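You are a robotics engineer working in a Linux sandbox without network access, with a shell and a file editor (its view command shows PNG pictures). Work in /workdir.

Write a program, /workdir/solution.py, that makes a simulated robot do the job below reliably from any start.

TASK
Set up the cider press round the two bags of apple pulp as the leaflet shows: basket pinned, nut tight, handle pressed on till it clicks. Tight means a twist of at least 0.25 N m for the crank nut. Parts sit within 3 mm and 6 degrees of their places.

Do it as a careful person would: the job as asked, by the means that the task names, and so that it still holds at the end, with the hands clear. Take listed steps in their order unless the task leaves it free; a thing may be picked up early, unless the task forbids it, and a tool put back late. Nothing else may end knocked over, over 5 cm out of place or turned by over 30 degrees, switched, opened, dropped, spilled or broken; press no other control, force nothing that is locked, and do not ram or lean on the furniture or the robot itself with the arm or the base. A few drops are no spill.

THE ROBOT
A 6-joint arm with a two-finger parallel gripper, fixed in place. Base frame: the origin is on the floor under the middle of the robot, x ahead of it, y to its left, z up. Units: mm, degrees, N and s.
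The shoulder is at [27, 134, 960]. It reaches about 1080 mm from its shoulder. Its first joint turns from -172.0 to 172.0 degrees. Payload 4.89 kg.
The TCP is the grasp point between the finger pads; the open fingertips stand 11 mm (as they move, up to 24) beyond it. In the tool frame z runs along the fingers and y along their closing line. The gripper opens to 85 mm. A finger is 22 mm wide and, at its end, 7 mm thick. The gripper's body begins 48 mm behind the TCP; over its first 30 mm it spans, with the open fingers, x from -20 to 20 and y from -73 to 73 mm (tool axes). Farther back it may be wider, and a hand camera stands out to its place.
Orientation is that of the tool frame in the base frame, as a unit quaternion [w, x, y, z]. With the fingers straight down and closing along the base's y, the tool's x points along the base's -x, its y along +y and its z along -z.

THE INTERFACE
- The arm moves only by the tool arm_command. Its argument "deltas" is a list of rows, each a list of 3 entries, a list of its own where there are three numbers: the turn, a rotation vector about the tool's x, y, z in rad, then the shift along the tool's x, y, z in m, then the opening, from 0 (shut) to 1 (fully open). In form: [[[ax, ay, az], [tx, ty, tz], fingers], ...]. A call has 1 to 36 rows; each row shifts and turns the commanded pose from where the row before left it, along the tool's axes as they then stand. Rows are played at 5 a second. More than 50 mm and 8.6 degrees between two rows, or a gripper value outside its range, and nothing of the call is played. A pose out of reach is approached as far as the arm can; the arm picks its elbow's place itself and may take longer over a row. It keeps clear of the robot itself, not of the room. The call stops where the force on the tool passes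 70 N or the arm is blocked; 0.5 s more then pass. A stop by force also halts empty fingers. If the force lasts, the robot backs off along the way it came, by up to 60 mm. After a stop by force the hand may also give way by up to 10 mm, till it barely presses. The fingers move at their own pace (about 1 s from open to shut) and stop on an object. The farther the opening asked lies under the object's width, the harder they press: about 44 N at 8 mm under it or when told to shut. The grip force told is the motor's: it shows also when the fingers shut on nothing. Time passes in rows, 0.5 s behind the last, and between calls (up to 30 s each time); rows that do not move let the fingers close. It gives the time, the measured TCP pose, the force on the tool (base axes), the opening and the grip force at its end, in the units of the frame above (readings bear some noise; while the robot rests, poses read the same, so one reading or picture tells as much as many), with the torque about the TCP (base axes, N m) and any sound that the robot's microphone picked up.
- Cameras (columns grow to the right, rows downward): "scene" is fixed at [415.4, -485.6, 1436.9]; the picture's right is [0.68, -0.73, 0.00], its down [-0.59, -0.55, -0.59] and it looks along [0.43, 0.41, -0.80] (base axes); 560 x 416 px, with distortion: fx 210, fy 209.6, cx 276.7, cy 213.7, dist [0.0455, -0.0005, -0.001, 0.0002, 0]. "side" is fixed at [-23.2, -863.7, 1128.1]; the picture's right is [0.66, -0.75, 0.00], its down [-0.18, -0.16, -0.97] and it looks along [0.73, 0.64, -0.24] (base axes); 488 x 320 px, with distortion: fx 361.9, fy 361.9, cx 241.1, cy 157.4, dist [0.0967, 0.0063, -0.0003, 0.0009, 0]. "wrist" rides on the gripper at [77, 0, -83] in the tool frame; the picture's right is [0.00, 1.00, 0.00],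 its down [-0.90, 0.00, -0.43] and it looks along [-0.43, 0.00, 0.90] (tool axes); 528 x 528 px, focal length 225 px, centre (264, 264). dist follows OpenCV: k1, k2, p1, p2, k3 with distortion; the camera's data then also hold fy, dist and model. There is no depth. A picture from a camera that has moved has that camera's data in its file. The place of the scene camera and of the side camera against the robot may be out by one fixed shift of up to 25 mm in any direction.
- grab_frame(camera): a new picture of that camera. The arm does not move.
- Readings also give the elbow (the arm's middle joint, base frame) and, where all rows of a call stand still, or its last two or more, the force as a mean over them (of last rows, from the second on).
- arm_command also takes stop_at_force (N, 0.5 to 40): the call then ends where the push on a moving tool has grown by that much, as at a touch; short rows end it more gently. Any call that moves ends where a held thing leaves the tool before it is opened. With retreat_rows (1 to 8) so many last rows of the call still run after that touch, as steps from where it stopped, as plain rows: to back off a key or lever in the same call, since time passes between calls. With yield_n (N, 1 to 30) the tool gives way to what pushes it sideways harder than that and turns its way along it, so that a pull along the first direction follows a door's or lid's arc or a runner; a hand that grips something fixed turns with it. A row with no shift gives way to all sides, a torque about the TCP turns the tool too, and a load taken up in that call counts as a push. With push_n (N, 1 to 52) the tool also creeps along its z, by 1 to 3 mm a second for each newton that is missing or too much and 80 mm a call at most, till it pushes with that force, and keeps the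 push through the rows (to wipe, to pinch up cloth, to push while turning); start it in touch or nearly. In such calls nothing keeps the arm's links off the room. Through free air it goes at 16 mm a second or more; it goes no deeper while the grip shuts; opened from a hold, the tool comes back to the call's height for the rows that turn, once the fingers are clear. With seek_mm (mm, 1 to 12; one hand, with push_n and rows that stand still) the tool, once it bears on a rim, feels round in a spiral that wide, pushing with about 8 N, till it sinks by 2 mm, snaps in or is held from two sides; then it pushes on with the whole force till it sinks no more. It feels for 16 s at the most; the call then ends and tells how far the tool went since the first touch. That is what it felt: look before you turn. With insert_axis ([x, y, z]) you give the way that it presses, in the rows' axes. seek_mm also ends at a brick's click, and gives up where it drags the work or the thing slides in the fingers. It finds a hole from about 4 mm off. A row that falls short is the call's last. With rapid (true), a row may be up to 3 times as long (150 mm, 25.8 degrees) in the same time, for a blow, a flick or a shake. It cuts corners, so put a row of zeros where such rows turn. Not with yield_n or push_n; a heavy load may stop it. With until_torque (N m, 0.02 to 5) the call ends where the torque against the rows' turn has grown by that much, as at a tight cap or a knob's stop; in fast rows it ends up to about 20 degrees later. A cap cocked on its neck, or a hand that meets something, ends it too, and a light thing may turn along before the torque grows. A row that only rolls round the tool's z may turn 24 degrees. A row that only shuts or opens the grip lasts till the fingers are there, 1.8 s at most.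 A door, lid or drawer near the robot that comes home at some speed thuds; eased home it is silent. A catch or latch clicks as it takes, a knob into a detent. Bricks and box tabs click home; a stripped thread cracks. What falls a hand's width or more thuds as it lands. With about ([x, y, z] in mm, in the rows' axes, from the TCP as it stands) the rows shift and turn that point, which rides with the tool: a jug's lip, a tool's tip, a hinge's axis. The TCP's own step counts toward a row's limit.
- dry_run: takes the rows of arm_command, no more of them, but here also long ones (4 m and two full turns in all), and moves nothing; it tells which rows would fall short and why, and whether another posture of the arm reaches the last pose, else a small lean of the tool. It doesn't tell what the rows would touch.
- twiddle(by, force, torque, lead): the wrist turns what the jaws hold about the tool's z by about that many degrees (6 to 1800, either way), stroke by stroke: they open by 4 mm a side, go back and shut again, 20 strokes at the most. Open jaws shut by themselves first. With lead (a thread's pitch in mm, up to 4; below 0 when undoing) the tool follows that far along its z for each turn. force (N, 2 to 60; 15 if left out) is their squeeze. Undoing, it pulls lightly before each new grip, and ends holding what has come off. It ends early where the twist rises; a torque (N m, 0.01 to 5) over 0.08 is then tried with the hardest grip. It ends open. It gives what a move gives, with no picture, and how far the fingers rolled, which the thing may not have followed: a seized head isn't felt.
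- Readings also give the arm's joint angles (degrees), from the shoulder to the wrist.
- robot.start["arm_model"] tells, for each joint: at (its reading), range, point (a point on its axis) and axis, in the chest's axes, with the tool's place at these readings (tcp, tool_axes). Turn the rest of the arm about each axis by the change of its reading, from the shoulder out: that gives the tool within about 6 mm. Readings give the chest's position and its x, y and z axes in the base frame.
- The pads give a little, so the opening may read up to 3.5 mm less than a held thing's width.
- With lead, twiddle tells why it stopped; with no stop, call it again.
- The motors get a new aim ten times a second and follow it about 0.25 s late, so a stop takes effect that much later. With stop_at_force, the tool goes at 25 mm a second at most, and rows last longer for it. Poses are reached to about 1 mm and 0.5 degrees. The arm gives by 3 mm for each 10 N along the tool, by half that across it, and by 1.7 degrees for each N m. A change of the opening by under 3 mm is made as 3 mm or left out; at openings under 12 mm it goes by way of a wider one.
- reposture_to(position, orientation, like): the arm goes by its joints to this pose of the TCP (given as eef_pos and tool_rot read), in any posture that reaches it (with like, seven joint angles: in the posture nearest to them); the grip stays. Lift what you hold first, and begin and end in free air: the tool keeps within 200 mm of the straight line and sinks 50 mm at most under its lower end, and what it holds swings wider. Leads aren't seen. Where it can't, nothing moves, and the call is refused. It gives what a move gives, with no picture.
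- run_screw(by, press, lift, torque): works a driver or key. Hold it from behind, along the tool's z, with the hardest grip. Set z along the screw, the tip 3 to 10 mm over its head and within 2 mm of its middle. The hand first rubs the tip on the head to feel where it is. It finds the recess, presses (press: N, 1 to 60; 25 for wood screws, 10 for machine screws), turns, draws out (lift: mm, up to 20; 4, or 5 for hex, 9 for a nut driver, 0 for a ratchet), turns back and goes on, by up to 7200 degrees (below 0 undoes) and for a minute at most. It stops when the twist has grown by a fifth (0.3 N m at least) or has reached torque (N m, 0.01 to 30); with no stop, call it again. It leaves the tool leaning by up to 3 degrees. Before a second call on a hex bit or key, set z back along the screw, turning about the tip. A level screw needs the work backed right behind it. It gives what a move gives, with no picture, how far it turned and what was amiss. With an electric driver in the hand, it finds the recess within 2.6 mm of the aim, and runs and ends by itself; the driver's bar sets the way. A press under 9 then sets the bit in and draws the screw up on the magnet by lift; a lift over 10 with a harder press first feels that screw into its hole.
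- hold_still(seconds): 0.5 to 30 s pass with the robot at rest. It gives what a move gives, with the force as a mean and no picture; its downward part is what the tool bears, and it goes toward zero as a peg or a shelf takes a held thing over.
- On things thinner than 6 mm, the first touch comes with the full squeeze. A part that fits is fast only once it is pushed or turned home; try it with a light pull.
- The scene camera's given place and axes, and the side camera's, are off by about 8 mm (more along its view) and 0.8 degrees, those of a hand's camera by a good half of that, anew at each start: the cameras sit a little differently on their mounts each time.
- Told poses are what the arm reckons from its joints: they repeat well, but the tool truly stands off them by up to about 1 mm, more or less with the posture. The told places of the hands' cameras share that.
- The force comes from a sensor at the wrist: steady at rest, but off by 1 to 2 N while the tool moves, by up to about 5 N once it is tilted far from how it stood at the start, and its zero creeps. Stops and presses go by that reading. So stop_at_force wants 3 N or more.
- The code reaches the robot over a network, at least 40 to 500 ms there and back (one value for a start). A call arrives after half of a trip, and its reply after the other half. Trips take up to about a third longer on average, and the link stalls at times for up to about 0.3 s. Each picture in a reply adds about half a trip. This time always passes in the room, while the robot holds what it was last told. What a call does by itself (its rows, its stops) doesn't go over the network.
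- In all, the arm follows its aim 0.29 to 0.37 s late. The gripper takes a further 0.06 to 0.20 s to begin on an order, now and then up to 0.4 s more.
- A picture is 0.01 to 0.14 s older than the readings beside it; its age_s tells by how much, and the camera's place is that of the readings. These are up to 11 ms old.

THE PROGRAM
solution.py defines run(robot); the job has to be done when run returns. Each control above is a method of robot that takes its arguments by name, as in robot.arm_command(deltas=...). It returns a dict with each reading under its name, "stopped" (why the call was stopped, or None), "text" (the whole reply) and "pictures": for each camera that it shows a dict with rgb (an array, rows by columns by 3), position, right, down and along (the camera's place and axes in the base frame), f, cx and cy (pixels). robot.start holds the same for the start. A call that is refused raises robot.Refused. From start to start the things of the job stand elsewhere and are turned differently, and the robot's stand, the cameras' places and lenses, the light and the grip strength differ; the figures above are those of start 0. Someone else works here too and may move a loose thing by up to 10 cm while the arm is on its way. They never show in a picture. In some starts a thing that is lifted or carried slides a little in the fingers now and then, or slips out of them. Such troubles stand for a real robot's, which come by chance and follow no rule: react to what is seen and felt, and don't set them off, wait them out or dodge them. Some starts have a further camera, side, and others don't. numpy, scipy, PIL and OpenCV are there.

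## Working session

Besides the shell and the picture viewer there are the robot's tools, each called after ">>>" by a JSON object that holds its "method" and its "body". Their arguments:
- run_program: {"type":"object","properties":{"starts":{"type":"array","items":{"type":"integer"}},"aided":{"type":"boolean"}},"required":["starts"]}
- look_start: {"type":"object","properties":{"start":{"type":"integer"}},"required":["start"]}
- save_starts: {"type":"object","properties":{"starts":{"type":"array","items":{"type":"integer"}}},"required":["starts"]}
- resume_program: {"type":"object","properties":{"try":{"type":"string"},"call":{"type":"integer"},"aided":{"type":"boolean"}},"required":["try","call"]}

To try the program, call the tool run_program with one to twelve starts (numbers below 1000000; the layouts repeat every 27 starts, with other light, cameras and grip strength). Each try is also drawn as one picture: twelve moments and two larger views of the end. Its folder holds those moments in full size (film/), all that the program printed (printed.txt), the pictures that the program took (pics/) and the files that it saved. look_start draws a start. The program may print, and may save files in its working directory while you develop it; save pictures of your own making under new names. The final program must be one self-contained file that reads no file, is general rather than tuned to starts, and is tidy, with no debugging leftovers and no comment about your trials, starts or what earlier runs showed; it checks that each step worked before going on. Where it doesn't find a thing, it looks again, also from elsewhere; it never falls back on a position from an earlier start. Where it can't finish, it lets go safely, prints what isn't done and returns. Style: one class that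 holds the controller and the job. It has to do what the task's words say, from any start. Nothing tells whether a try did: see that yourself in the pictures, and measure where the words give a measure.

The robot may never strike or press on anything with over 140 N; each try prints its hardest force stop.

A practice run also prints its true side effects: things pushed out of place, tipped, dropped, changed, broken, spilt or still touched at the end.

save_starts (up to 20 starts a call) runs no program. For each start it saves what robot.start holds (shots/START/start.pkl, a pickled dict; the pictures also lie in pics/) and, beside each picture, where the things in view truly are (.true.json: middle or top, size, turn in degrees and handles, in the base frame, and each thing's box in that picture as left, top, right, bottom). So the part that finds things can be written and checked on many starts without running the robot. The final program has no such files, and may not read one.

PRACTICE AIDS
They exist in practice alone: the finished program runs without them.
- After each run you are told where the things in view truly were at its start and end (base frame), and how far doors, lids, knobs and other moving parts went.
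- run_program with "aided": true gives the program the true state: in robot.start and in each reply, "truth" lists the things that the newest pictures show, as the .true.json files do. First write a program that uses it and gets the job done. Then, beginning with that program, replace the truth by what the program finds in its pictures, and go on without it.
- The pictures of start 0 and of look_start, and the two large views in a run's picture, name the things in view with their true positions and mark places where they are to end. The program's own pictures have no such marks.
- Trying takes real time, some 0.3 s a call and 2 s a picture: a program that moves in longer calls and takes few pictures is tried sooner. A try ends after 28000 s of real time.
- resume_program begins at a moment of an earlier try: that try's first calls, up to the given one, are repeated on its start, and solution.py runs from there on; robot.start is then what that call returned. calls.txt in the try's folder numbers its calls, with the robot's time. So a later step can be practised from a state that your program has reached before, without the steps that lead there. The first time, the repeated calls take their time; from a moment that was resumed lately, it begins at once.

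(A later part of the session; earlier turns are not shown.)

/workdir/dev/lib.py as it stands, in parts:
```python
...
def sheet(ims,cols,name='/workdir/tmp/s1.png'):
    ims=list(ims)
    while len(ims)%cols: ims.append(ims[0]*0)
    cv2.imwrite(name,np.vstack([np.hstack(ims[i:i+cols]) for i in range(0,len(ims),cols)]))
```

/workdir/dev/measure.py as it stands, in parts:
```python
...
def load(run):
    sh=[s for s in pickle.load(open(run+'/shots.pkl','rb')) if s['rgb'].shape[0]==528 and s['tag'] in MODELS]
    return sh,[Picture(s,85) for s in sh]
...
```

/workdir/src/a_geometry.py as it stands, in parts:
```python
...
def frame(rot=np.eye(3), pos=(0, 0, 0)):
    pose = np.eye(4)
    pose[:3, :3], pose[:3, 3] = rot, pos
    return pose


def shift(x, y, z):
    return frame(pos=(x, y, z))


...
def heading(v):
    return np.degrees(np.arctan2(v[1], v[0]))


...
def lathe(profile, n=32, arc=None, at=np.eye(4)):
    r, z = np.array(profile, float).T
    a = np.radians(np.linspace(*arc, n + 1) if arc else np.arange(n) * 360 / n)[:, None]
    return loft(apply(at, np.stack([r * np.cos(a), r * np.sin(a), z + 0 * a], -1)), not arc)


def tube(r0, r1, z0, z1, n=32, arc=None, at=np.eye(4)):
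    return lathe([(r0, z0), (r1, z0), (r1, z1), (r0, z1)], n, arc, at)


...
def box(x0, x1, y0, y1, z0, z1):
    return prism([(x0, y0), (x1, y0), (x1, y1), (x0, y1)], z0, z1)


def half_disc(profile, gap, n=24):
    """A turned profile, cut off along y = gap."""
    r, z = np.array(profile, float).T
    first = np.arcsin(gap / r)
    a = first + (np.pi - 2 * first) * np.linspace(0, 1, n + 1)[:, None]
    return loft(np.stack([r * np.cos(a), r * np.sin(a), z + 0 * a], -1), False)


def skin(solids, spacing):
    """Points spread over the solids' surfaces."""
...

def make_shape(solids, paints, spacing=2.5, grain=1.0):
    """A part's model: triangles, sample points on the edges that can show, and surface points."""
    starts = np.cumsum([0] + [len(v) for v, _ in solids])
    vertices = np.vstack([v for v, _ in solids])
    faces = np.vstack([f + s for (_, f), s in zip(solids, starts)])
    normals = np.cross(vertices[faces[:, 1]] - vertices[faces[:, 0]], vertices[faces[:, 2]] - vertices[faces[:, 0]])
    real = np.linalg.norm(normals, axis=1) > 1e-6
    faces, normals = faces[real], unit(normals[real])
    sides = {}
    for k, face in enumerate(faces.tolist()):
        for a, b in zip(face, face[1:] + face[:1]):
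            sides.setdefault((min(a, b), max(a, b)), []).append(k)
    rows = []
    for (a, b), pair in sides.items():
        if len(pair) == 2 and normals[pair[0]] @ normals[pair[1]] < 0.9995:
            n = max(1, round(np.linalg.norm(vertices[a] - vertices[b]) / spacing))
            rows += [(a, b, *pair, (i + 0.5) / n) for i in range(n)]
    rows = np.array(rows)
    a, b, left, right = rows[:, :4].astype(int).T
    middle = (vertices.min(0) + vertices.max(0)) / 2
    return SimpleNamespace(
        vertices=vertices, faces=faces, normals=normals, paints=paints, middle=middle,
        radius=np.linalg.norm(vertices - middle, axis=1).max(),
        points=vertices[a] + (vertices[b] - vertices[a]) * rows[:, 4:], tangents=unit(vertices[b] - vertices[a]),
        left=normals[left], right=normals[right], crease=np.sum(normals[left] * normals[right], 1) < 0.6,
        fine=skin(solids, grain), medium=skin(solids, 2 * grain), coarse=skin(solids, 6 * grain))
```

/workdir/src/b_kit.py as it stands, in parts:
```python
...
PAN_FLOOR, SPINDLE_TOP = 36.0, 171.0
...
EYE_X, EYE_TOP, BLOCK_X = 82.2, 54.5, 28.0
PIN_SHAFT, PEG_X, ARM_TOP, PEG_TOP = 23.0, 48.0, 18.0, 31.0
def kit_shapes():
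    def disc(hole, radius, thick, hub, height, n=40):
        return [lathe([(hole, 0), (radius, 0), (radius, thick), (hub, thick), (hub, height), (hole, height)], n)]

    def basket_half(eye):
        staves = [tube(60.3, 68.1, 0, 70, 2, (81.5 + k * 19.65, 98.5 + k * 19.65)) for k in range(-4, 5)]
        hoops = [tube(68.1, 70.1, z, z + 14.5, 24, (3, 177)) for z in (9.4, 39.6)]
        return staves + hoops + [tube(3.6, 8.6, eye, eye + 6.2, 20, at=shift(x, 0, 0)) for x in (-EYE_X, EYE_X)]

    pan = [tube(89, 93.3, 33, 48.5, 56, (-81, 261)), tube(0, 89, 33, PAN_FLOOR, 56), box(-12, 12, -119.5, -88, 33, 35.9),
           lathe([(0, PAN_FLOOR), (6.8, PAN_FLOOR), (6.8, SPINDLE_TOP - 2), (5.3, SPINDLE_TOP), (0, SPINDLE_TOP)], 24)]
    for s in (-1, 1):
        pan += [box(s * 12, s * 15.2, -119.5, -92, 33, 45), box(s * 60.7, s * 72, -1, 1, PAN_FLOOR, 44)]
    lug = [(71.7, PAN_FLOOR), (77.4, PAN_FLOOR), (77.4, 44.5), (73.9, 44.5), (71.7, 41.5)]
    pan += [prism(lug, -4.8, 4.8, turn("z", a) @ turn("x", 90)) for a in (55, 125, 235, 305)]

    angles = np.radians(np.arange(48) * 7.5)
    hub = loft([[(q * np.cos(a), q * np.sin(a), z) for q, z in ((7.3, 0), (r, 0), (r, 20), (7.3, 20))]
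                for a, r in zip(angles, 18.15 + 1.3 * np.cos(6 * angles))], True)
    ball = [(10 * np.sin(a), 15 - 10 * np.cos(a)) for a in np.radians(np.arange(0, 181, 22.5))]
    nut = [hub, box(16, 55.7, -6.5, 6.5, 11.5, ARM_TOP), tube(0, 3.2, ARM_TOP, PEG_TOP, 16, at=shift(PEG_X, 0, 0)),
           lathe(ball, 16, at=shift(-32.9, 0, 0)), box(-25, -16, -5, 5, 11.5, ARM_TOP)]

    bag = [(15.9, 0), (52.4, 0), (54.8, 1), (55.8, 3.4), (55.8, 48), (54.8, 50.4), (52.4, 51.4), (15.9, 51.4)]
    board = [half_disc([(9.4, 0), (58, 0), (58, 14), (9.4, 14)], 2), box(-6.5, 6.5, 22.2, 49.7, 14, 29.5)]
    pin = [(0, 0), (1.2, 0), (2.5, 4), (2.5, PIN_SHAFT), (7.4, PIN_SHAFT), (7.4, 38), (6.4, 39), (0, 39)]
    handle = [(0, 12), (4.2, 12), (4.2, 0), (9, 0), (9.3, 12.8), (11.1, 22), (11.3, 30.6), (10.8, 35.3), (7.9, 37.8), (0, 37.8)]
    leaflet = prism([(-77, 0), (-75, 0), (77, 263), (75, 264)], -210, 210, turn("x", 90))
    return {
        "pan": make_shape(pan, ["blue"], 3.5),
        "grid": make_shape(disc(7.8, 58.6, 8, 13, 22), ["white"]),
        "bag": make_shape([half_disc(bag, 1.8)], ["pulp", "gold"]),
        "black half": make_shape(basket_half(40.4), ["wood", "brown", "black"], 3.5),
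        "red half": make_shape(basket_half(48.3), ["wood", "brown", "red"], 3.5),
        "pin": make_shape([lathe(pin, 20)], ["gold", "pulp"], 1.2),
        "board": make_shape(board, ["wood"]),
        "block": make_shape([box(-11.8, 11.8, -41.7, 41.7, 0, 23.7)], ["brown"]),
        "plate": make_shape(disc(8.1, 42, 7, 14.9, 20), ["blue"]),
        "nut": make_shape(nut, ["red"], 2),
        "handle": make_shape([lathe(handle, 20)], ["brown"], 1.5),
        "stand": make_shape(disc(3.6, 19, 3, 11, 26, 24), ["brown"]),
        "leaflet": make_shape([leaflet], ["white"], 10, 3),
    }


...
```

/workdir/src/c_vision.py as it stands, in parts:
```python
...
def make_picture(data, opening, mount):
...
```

```bash
cd /workdir && ls runs/008_start27 runs/008_start27/film runs/007_start9 | head -60; cat dev/colstats.py; cat start0/pics/000_wrist.json; python3 - <<'E'
import pickle
s=pickle.load(open('runs/008_start27/shots.pkl','rb'))
print([(x['tag']) for x in s]); print(s[0].keys())
for t in s[1]['truth']: print(t)
E
```

```text
runs/007_start9:
calls.txt
film
film.png
pics
printed.txt
shots.pkl
solution.py

runs/008_start27:
calls.txt
film
film.png
pics
printed.txt
shots.pkl
solution.py

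runs/008_start27/film:
00_0s.png
01_8s.png
02_8s.png
03_15s.png
04_21s.png
05_21s.png
06_27s.png
07_27s.png
08_33s.png
09_40s.png
10_40s.png
11_44s.png
exec(open('/workdir/dev/lib.py').read())
D={}; cal={}
for s in range(27,36):
    sh=pickle.load(open(f'runs/008_start{s}/shots.pkl','rb')); pics=[make_picture(x,85,np.eye(4)) for x in sh]
    th={(t['name'],tuple(t['centre'])):t for x in sh for t in x['truth']}
    parts=[SimpleNamespace(kind=NAMES[t['name']],shape=SH[NAMES[t['name']]],pose=truth_pose(t),t=t) for t in th.values()]
    use=[p for p in parts if p.kind in('pan','grid','board','block','plate','bag','nut')]
    t0=time.time(); mount,rise=calibrate(pics[3:],use,np.eye(4),(8,6,4,3,2,2))
    for p in pics: remount(p,mount)
    err=np.array([apply(p.pose,p.shape.middle)[:2]-p.t['centre'][:2] for p in use])
    print(s,mount[:3,3],np.degrees(Rotation.from_matrix(mount[:3,:3]).as_rotvec()),'rise %.2f'%rise,np.abs(err).max(0),'%.1fs'%(time.time()-t0))
    cal[s]=mount
    pan=[p for p in parts if p.kind=='pan'][0]
    for pic in pics:
        L=np.log(pic.soft+6); uv=np.stack(np.meshgrid(np.arange(528),np.arange(528)),-1)
        W=on_plane(pic,uv,735); near=(np.linalg.norm(W-pan.pose[:3,3],axis=2)<250)&~pic.hand
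        if near.sum()<8000: continue
        lab=np.zeros((528,528),np.uint8)
        for k,p in sorted(enumerate(parts),key=lambda a:-np.linalg.norm(a[1].pose[:3,3]-pic.pose[:3,3])):
            X=apply(pic.view@p.pose,p.shape.vertices); 
            if X[:,2].min()<30: continue
            for c in np.round(pixels(pic,X)[p.shape.faces]).astype(np.int32): cv2.fillConvexPoly(lab,c,k+1)
        tab=near&(cv2.dilate(lab,np.ones((9,9),np.uint8))==0); ref=np.median(L[tab],0); L=L-ref
        F=np.stack([L[...,0]-L[...,1],L[...,2]-L[...,1],L[...,1]],-1)
        D.setdefault('table',[]).append(F[tab][::60])
        for k,p in enumerate(parts):
            m=(cv2.erode((lab==k+1).astype(np.uint8),np.ones((3,3),np.uint8) if p.kind in('pin','handle') else np.ones((5,5),np.uint8))>0)&~pic.hand
            if m.sum(): f=F[m]; D.setdefault(p.kind,[]).append(f[::max(1,len(f)//150)])
pickle.dump(cal,open('tmp/cal.pkl','wb'))
ims=[]
for k,v in D.items():
    v=np.vstack(v); im=np.zeros((240,480,3),np.uint8)
    for off,(a,b,r) in enumerate([(v[:,0],v[:,1],[[-.8,1.6],[-1.4,1]]),(v[:,0],v[:,2],[[-.8,1.6],[-1.8,.6]])]):
        H=np.histogram2d(a,b,120,r)[0].T[::-1]; H=np.log1p(H)/np.log1p(H.max()); im[:,off*240:off*240+240]=cv2.resize((H*255).astype(np.uint8),(240,240),interpolation=0)[...,None]
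    im[::20,::2]|=np.array([0,70,0],np.uint8); im[::2,::20]|=np.array([0,70,0],np.uint8); im[:,80]=im[:,320]=im[100,:240]=im[60,240:]=(0,0,200)
    cv2.putText(im,k,(5,15),0,.55,(0,255,255)); ims.append(im)
sheet(ims,3)
{"position": [320.4, 221.2, 1186.0], "right": [-0.0008, 1.0, -0.0012], "down": [0.9018, 0.0014, 0.432], "along": [0.432, -0.0008, -0.9018], "f": 225.4, "cx": 264.0, "cy": 264.0, "age_s": 0.085}['s45', 's0', 's-45', 's-57', 's-36', 's-15', 's5', 's26', 'pan', 'pan', 'pan', 'pan']
dict_keys(['position', 'right', 'down', 'along', 'f', 'cx', 'cy', 'age_s', 'rgb', 'tag', 'p', 'R', 'truth', 'opening'])
{'name': 'press pan', 'centre': [787.0, -200.0, 820.0], 'size': [187.0, 214.0, 171.0], 'yaw': -90.0, 'tilt': 0, 'foot_top_z': [735.0, 906.0]}
{'name': 'drain grid', 'centre': [859.0, -389.0, 746.0], 'size': [117.0, 117.0, 22.0], 'yaw': -81.0, 'tilt': 0, 'foot_top_z': [735.0, 757.0]}
{'name': 'apple pulp bag', 'centre': [789.0, -32.0, 761.0], 'size': [113.0, 54.0, 52.0], 'yaw': -83.0, 'tilt': 0, 'foot_top_z': [735.0, 787.0]}
{'name': 'apple pulp bag', 'centre': [630.0, -417.0, 761.0], 'size': [113.0, 54.0, 52.0], 'yaw': 109.0, 'tilt': 0, 'foot_top_z': [735.0, 787.0]}
{'name': 'black basket half', 'centre': [941.0, 35.0, 770.0], 'size': [181.0, 79.0, 70.0], 'yaw': -86.0, 'tilt': 0, 'foot_top_z': [735.0, 805.0]}
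{'name': 'red basket half', 'centre': [663.0, 24.0, 770.0], 'size': [181.0, 79.0, 70.0], 'yaw': 113.0, 'tilt': 0, 'foot_top_z': [735.0, 805.0]}
{'name': 'basket pin', 'centre': [699.0, 224.0, 743.0], 'size': [15.0, 15.0, 39.0], 'yaw': 65.0, 'tilt': 90, 'foot_top_z': [735.0, 750.0]}
{'name': 'basket pin', 'centre': [638.0, -122.0, 743.0], 'size': [15.0, 15.0, 39.0], 'yaw': 89.0, 'tilt': 90, 'foot_top_z': [735.0, 750.0]}
{'name': 'pressing board', 'centre': [612.0, -233.0, 750.0], 'size': [116.0, 56.0, 30.0], 'yaw': 107.0, 'tilt': 0, 'foot_top_z': [735.0, 765.0]}
{'name': 'pressing board', 'centre': [733.0, -386.0, 750.0], 'size': [116.0, 56.0, 30.0], 'yaw': 73.0, 'tilt': 0, 'foot_top_z': [735.0, 765.0]}
{'name': 'press block', 'centre': [844.0, -682.0, 747.0], 'size': [24.0, 84.0, 24.0], 'yaw': 65.0, 'tilt': 0, 'foot_top_z': [735.0, 759.0]}
{'name': 'press block', 'centre': [709.0, -611.0, 747.0], 'size': [24.0, 84.0, 24.0], 'yaw': -10.0, 'tilt': 0, 'foot_top_z': [735.0, 759.0]}
{'name': 'thrust plate', 'centre': [887.0, 264.0, 745.0], 'size': [84.0, 84.0, 20.0], 'yaw': 100.0, 'tilt': 0, 'foot_top_z': [735.0, 755.0]}
{'name': 'crank nut', 'centre': [762.0, -508.0, 750.0], 'size': [98.0, 40.0, 31.0], 'yaw': -180.0, 'tilt': 0, 'foot_top_z': [735.0, 766.0]}
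{'name': 'crank handle', 'centre': [965.0, -284.0, 746.0], 'size': [23.0, 23.0, 38.0], 'yaw': 57.0, 'tilt': 85, 'foot_top_z': [733.0, 759.0]}
```

View /workdir/start0/pics/000_wrist.png

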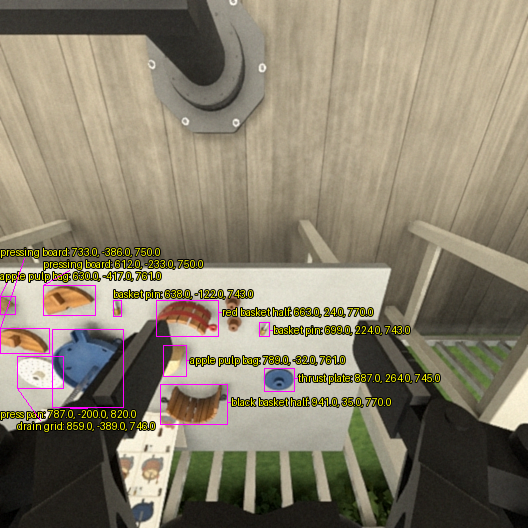

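```bash
cd /workdir && cat > tmp/v.py <<'E'
exec(open('/workdir/dev/lib.py').read())
ims=[]
for s,idx in ((27,(1,3,5,7)),(31,(1,4,5,9))):
    sh=pickle.load(open(f'runs/008_start{s}/shots.pkl','rb'))
    for i in idx: ims.append(np.ascontiguousarray(sh[i]['rgb'][::-1,::-1,::-1]))
sheet(ims,4)
E
python3 tmp/v.py; cat runs/008_start27/printed.txt | head; cat runs/008_start27/calls.txt | head -30
```

```text
1 1.2 s arm_command
2 4.1 s arm_command
3 4.4 s grab_frame
4 8.5 s arm_command
5 8.8 s grab_frame
6 12.2 s arm_command
7 12.4 s grab_frame
8 14.6 s arm_command
9 14.9 s grab_frame
10 18.2 s arm_command
11 18.5 s grab_frame
12 21.0 s arm_command
13 21.2 s grab_frame
14 23.6 s arm_command
15 24.1 s grab_frame
16 26.6 s arm_command
17 26.8 s grab_frame
18 33.0 s arm_command
19 33.3 s grab_frame
20 35.9 s arm_command
21 36.2 s grab_frame
22 40.4 s arm_command
23 40.7 s grab_frame
24 43.7 s arm_command
25 44.0 s grab_frame
```

View /workdir/tmp/s1.png

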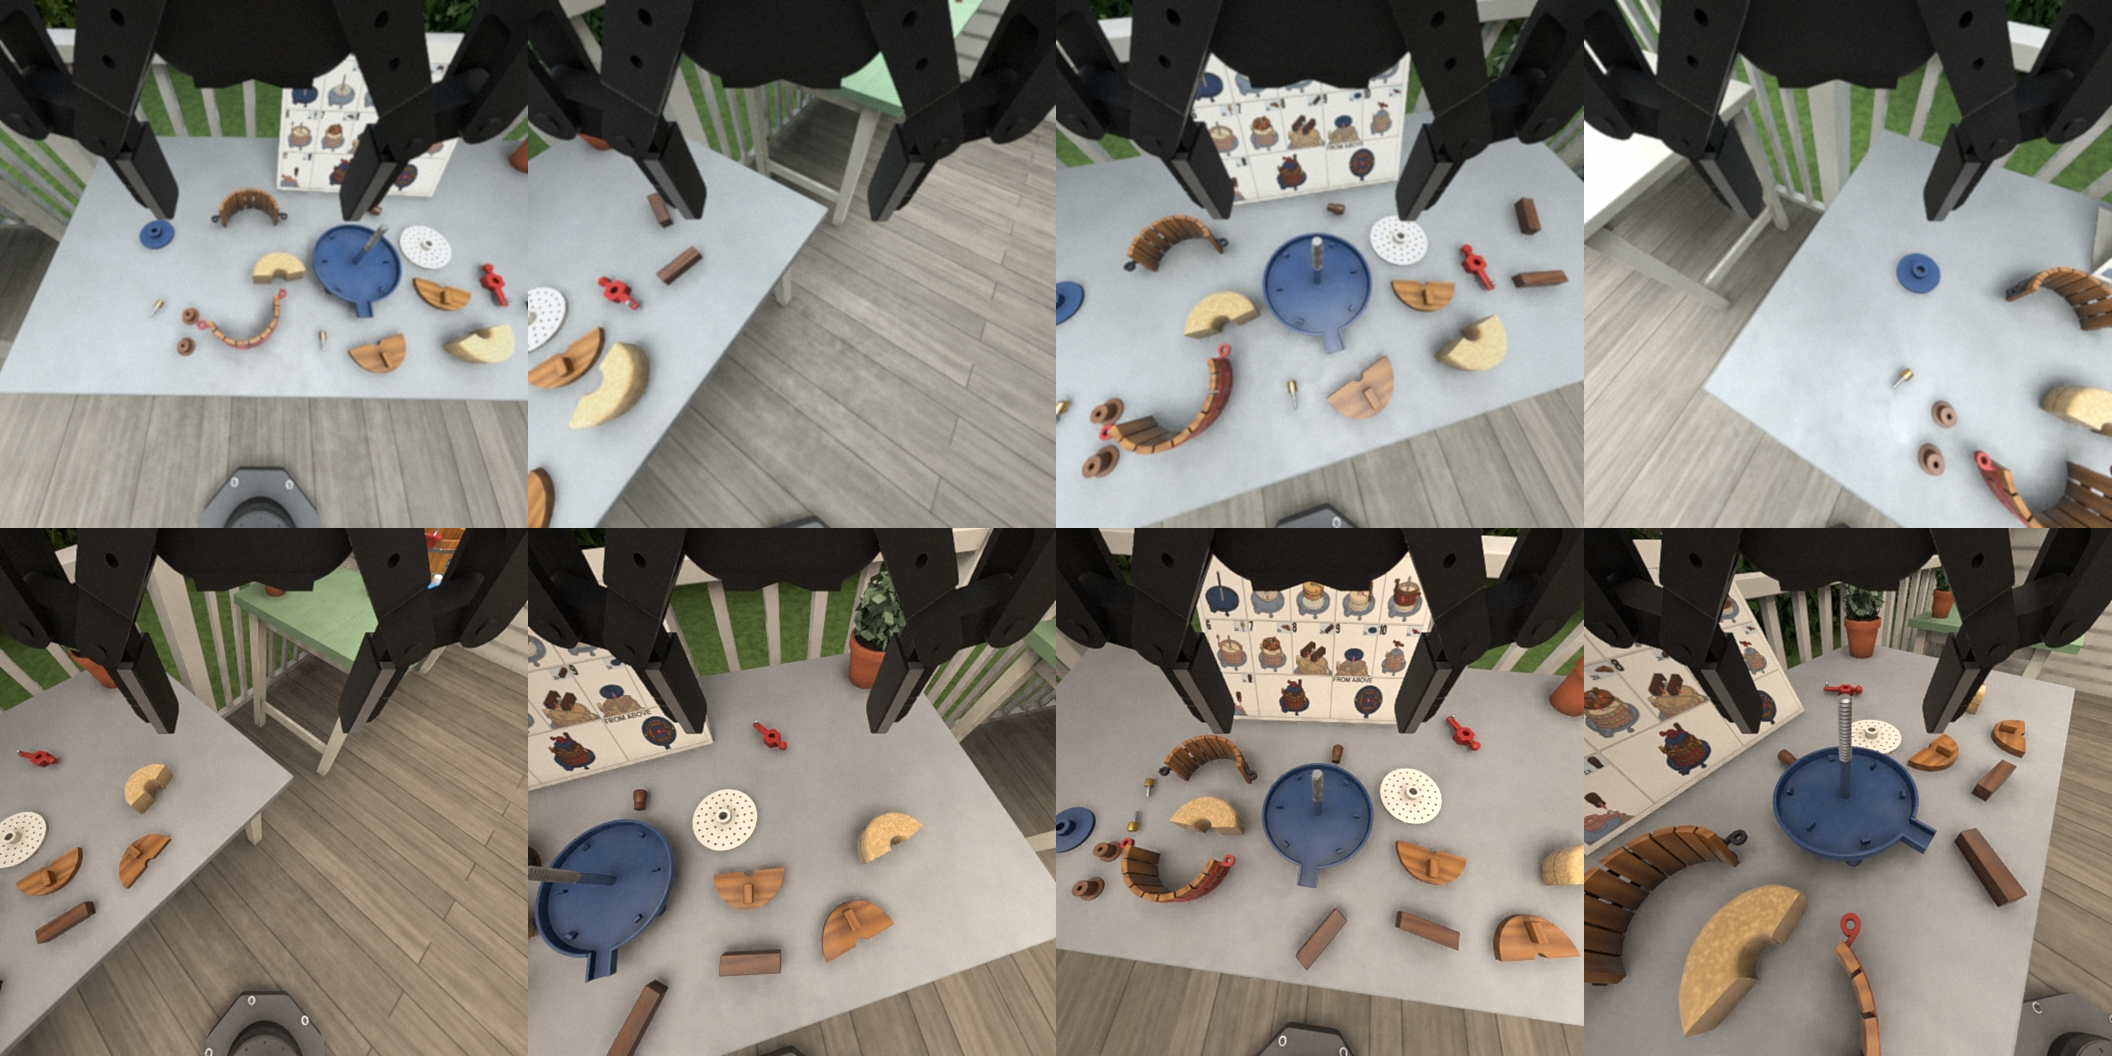

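```bash
cd /workdir && cat > tmp/v.py <<'E'
exec(open('/workdir/dev/lib.py').read())
import json
names=set()
for s in range(0,30):
    st=pickle.load(open(f'shots/{s}/start.pkl','rb'))
    w,x,y,z=st['tool_rot']; T=frame(Rotation.from_quat([x,y,z,w]).as_matrix(),st['eef_pos'])
    p=make_picture(st['pictures']['wrist'],85,np.eye(4))
    D=inv(CAMERA)@inv(T)@p.told
    th={}
    for f in glob.glob(f'shots/{s}/pics/*.true.json'):
        j=json.load(open(f)); j=j if isinstance(j,list) else j.get('things',j)
        for t in j: th[(t['name'],tuple(t.get('centre',t.get('top',[0]))))]=t
    names|={k[0] for k in th}
    print(s,T[:3,3],round(heading(-T[:3,0])),D[:3,3],np.degrees(Rotation.from_matrix(D[:3,:3]).as_rotvec()),p.f,st['opening'],st['joint angles'][-1],len(th))
print(names); print(st.keys())
E
python3 tmp/v.py
```

```text
0 [ 397.7  221.2 1103.2] 0 [ 0.   -0.24 -0.28] [-0.03 -0.04 -0.08] 225.4 85.2 13.8 15
1 [ 121.   423.3 1093.6] 0 [ 0.1  -0.06 -0.42] [-0.07 -0.05 -0.03] 225.4 85.2 63.6 15
2 [ 374.7 -389.  1077.4] 0 [-0.3   0.08 -0.02] [ 0.06 -0.03  0.08] 225.4 85.1 -66.6 15
3 [ 265.9 -342.7 1117.2] 0 [ 0.1  -0.41 -0.31] [-0.04 -0.02  0.01] 225.4 85.3 -78.6 15
4 [ 422.5  207.7 1057.4] 0 [0.2  0.26 0.07] [-0.03 -0.01  0.07] 225.4 85.1 11.2 15
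5 [ 375.9 -354.2 1119.8] 0 [-0.23  0.27 -0.03] [-0.06 -0.04  0.08] 225.4 85.1 -64.7 15
6 [ 402.3 -196.4 1017.2] 0 [-0.21 -0.31 -0.2 ] [ 0.01 -0.09  0.01] 225.4 85.2 -49.7 15
7 [ 361.9  397.3 1053.7] 0 [ 0.   -0.45 -0.21] [-0.14 -0.07  0.03] 225.4 85.3 37.2 15
8 [ 425.6 -257.1 1114.3] 0 [ 0.17 -0.31 -0.04] [-0.02  0.02 -0.09] 225.4 85.2 -52.6 15
9 [ 542.  -143.2 1106.1] 0 [ 0.1   0.31 -0.02] [ 0.03 -0.02  0.  ] 225.4 85.3 -32.0 15
10 [ 440.8 -120.9 1055.8] 0 [ 0.2  -0.22  0.  ] [ 0.01 -0.01 -0.09] 225.4 85.3 -37.2 15
11 [ 362.2 -372.6 1042.7] 0 [-0.11  0.31  0.04] [0.11 0.08 0.11] 225.4 85.2 -67.3 15
12 [ 541.6  117.6 1030.4] 0 [-0.2  -0.36 -0.33] [-0.1   0.    0.01] 225.4 85.1 -1.9 15
13 [ 205.   496.3 1062.5] 0 [-0.3  -0.32 -0.26] [-0.04 -0.03  0.13] 225.4 85.3 58.8 15
14 [ 559.1   39.  1045.9] 0 [0.3  0.18 0.09] [-0.11 -0.07  0.05] 225.4 85.1 -11.0 15
15 [ 183.6 -500.  1072. ] 0 [ 0.21  0.31 -0.02] [ 0.04 -0.01 -0.06] 225.4 85.2 -91.2 15
16 [ 544.8 -132.3 1110.8] 0 [-0.1  -0.1  -0.11] [ 0.04 -0.08  0.04] 225.4 85.1 -30.7 15
17 [ 425.7  -85.2 1061.6] 0 [ 0.1   0.12 -0.33] [-0.01 -0.05  0.06] 225.4 85.1 -34.1 15
18 [ 553.5  195.7 1043.2] 0 [ 0.3   0.04 -0.31] [0.09 0.03 0.01] 225.4 85.1 7.0 15
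19 [ 483.5 -289.4 1106.6] 0 [-0.15  0.    0.22] [-0.12  0.01 -0.1 ] 225.4 85.3 -49.4 15
20 [ 524.9   14.1 1119.9] 0 [-0.3   0.26  0.07] [-0.03 -0.03 -0.1 ] 225.4 85.1 -15.1 15
21 [ 258.1  567.2 1046.4] 0 [ 0.04 -0.63 -0.3 ] [0.06 0.07 0.02] 225.4 85.1 57.9 15
22 [ 558.2  -51.3 1104.4] 0 [ 0.    0.49 -0.1 ] [ 0.01 -0.02  0.03] 225.4 85.1 -21.4 15
23 [ 541.1   64.9 1051.3] 0 [-0.4   0.13 -0.27] [ 0.12 -0.   -0.07] 225.4 85.2 -8.4 15
24 [ 314.7 -314.3 1103. ] 0 [-0.41 -0.26 -0.07] [-0.06  0.05 -0.  ] 225.4 85.2 -70.4 15
25 [ 629.8  -17.4 1051.9] 0 [ 0.   -0.09 -0.04] [-0.13  0.06 -0.02] 225.4 85.1 -15.4 15
26 [ 515.1 -369.7 1091.7] 0 [ 0.5  -0.09 -0.04] [-0.13 -0.05 -0.01] 225.4 85.2 -52.3 15
27 [ 534.3  167.8 1081.8] 0 [0.3  0.18 0.09] [-0.03 -0.06 -0.07] 225.4 85.3 4.1 15
28 [ 159.4  540.5 1096.6] 0 [-0.2  -0.32 -0.1 ] [-0.05 -0.06 -0.01] 225.4 85.0 65.6 15
29 [ 246.9 -535.1 1025.6] 0 [-0.33  0.53  0.19] [ 0.02 -0.07  0.01] 225.4 85.2 -84.5 15
{'apple pulp bag', 'crank nut', 'drain grid', 'black basket half', 'basket pin', 'thrust plate', 'crank handle', 'press block', 'pressing board', 'red basket half', 'press pan'}
dict_keys(['stopped', 'text', 'time', 'eef_pos', 'tool_rot', 'contact_force', 'wrist_torque', 'opening', 'finger_force', 'joint angles', 'elbow', 'chest position', 'chest axes', 'pictures', 'arm_model'])
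```

```bash
cd /workdir && python3 - <<'E'
import re
a=open('src/a_geometry.py').read()
a=a.replace('''def make_shape(solids, paints, spacing=2.5, grain=1.0):
    """A part's model: triangles, sample points on the edges that can show, and surface points."""
''','''def make_shape(spacing=2.5, grain=1.0, **painted):
    """A part's model, from its solids by colour: triangles, sample points on the edges that can
    show, and surface points."""
    solids = sum(painted.values(), [])
''')
a=a.replace("normals=normals, paints=paints, middle=middle,","normals=normals, middle=middle,")
a=a.replace('''        fine=skin(solids, grain), medium=skin(solids, 2 * grain), coarse=skin(solids, 6 * grain))''',
'''        fine=skin(solids, grain), medium=skin(solids, 2 * grain), coarse=skin(solids, 6 * grain),
        paints={paint: skin(some, 2 * spacing) for paint, some in painted.items() if paint != "steel"})''')
open('src/a_geometry.py','w').write(a)
b=open('src/b_kit.py').read()
b=b.replace('''    def basket_half(eye):''','''    def basket_half(eye, colour):''')
b=b.replace('''        return staves + hoops + [tube(3.6, 8.6, eye, eye + 6.2, 20, at=shift(x, 0, 0)) for x in (-EYE_X, EYE_X)]''',
'''        eyes = [tube(3.6, 8.6, eye, eye + 6.2, 20, at=shift(x, 0, 0)) for x in (-EYE_X, EYE_X)]
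        return make_shape(3.5, wood=staves, **{colour: hoops + eyes})''')
b=b.replace('''box(-12, 12, -119.5, -88, 33, 35.9),
           lathe([(0, PAN_FLOOR), (6.8, PAN_FLOOR), (6.8, SPINDLE_TOP - 2), (5.3, SPINDLE_TOP), (0, SPINDLE_TOP)], 24)]''',
'''box(-12, 12, -119.5, -88, 33, 35.9)]
    spindle = lathe([(0, PAN_FLOOR), (6.8, PAN_FLOOR), (6.8, SPINDLE_TOP - 2), (5.3, SPINDLE_TOP), (0, SPINDLE_TOP)], 24)''')
b=b.replace('''    nut = [hub, box(16, 55.7, -6.5, 6.5, 11.5, ARM_TOP), tube(0, 3.2, ARM_TOP, PEG_TOP, 16, at=shift(PEG_X, 0, 0)),
           lathe(ball, 16, at=shift(-32.9, 0, 0)), box(-25, -16, -5, 5, 11.5, ARM_TOP)]''',
'''    nut = [hub, box(16, 55.7, -6.5, 6.5, 11.5, ARM_TOP), box(-25, -16, -5, 5, 11.5, ARM_TOP), lathe(ball, 16, at=shift(-32.9, 0, 0))]
    peg = tube(0, 3.2, ARM_TOP, PEG_TOP, 16, at=shift(PEG_X, 0, 0))''')
b=b.replace('''    pin = [(0, 0), (1.2, 0), (2.5, 4), (2.5, PIN_SHAFT), (7.4, PIN_SHAFT), (7.4, 38), (6.4, 39), (0, 39)]''',
'''    shaft = [(0, 0), (1.2, 0), (2.5, 4), (2.5, PIN_SHAFT), (0, PIN_SHAFT)]
    head = [(0, PIN_SHAFT), (7.4, PIN_SHAFT), (7.4, 38), (6.4, 39), (0, 39)]''')
i=b.index('    return {\n        "pan"'); j=b.index('    }\n',i)
b=b[:i]+'''    return {
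        "pan": make_shape(3.5, blue=pan, steel=[spindle]),
        "leaflet": make_shape(10, 3, white=[leaflet]),
        "black half": basket_half(40.4, "black"),
        "red half": basket_half(48.3, "red"),
        "grid": make_shape(white=disc(7.8, 58.6, 8, 13, 22)),
        "bag": make_shape(pulp=[half_disc(bag, 1.8)]),
        "board": make_shape(wood=board),
        "plate": make_shape(blue=disc(8.1, 42, 7, 14.9, 20)),
        "nut": make_shape(2, red=nut, steel=[peg]),
        "block": make_shape(brown=[box(-11.8, 11.8, -41.7, 41.7, 0, 23.7)]),
        "stand": make_shape(2, brown=disc(3.6, 19, 3, 11, 26, 24)),
        "handle": make_shape(1.5, brown=[lathe(handle, 20)]),
        "pin": make_shape(1.2, gold=[lathe(head, 20)], steel=[lathe(shaft, 12)]),
'''+b[j:]
open('src/b_kit.py','w').write(b)
E
cat > tmp/v.py <<'E'
exec(open('/workdir/dev/lib.py').read())
sh=pickle.load(open('runs/007_start9/shots.pkl','rb'))
print([(i,x['tag']) for i,x in enumerate(sh)])
cal=pickle.load(open('tmp/cal.pkl','rb'))
ims=[]
for s,idx in ((27,(7,)),(31,(6,))):
    sh=pickle.load(open(f'runs/008_start{s}/shots.pkl','rb'))
    for i in idx: ims.append(cv2.resize(np.ascontiguousarray(sh[i]['rgb'][::-1,::-1,::-1]),None,fx=2,fy=2,interpolation=cv2.INTER_CUBIC))
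sheet(ims,2)
E
python3 tmp/v.py
```

```text
[(0, 'g85'), (1, 'w85'), (2, 'g40'), (3, 'w40'), (4, 'g15'), (5, 'w15'), (6, 'g85'), (7, 'w85'), (8, 'g40'), (9, 'w40'), (10, 'g15'), (11, 'w15'), (12, 'drain grid'), (13, 'drain grid'), (14, 'drain grid'), (15, 'drain grid'), (16, 'drain grid'), (17, 'drain grid'), (18, 'apple pulp bag'), (19, 'apple pulp bag'), (20, 'apple pulp bag'), (21, 'apple pulp bag'), (22, 'apple pulp bag'), (23, 'apple pulp bag'), (24, 'apple pulp bag'), (25, 'apple pulp bag'), (26, 'black basket half'), (27, 'black basket half'), (28, 'black basket half'), (29, 'black basket half'), (30, 'black basket half'), (31, 'black basket half'), (32, 'black basket half'), (33, 'red basket half'), (34, 'red basket half'), (35, 'red basket half'), (36, 'red basket half'), (37, 'red basket half'), (38, 'red basket half'), (39, 'red basket half'), (40, 'red basket half'), (41, 'pressing board'), (42, 'pressing board'), (43, 'pressing board'), (44, 'pressing board'), (45, 'pressing board'), (46, 'pressing board'), (47, 'pressing board'), (48, 'pressing board'), (49, 'press block'), (50, 'press block'), (51, 'press block'), (52, 'press block'), (53, 'press block'), (54, 'press block'), (55, 'press block'), (56, 'press block'), (57, 'thrust plate'), (58, 'thrust plate'), (59, 'thrust plate'), (60, 'thrust plate'), (61, 'thrust plate'), (62, 'thrust plate'), (63, 'thrust plate'), (64, 'thrust plate'), (65, 'crank nut'), (66, 'crank nut'), (67, 'crank nut'), (68, 'crank nut'), (69, 'crank nut'), (70, 'crank nut'), (71, 'crank nut'), (72, 'crank handle'), (73, 'crank handle'), (74, 'crank handle'), (75, 'crank handle'), (76, 'crank handle'), (77, 'crank handle'), (78, 'crank handle'), (79, 'crank handle'), (80, 'basket pin'), (81, 'basket pin'), (82, 'basket pin'), (83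, 'basket pin'), (84, 'basket pin'), (85, 'basket pin'), (86, 'basket pin'), (87, 'press pan'), (88, 'press pan'), (89, 'press pan'), (90, 'press pan'), (91, 'press pan'), (92, 'press pan'), (93, 'press pan'), (94, 'press pan')]
```

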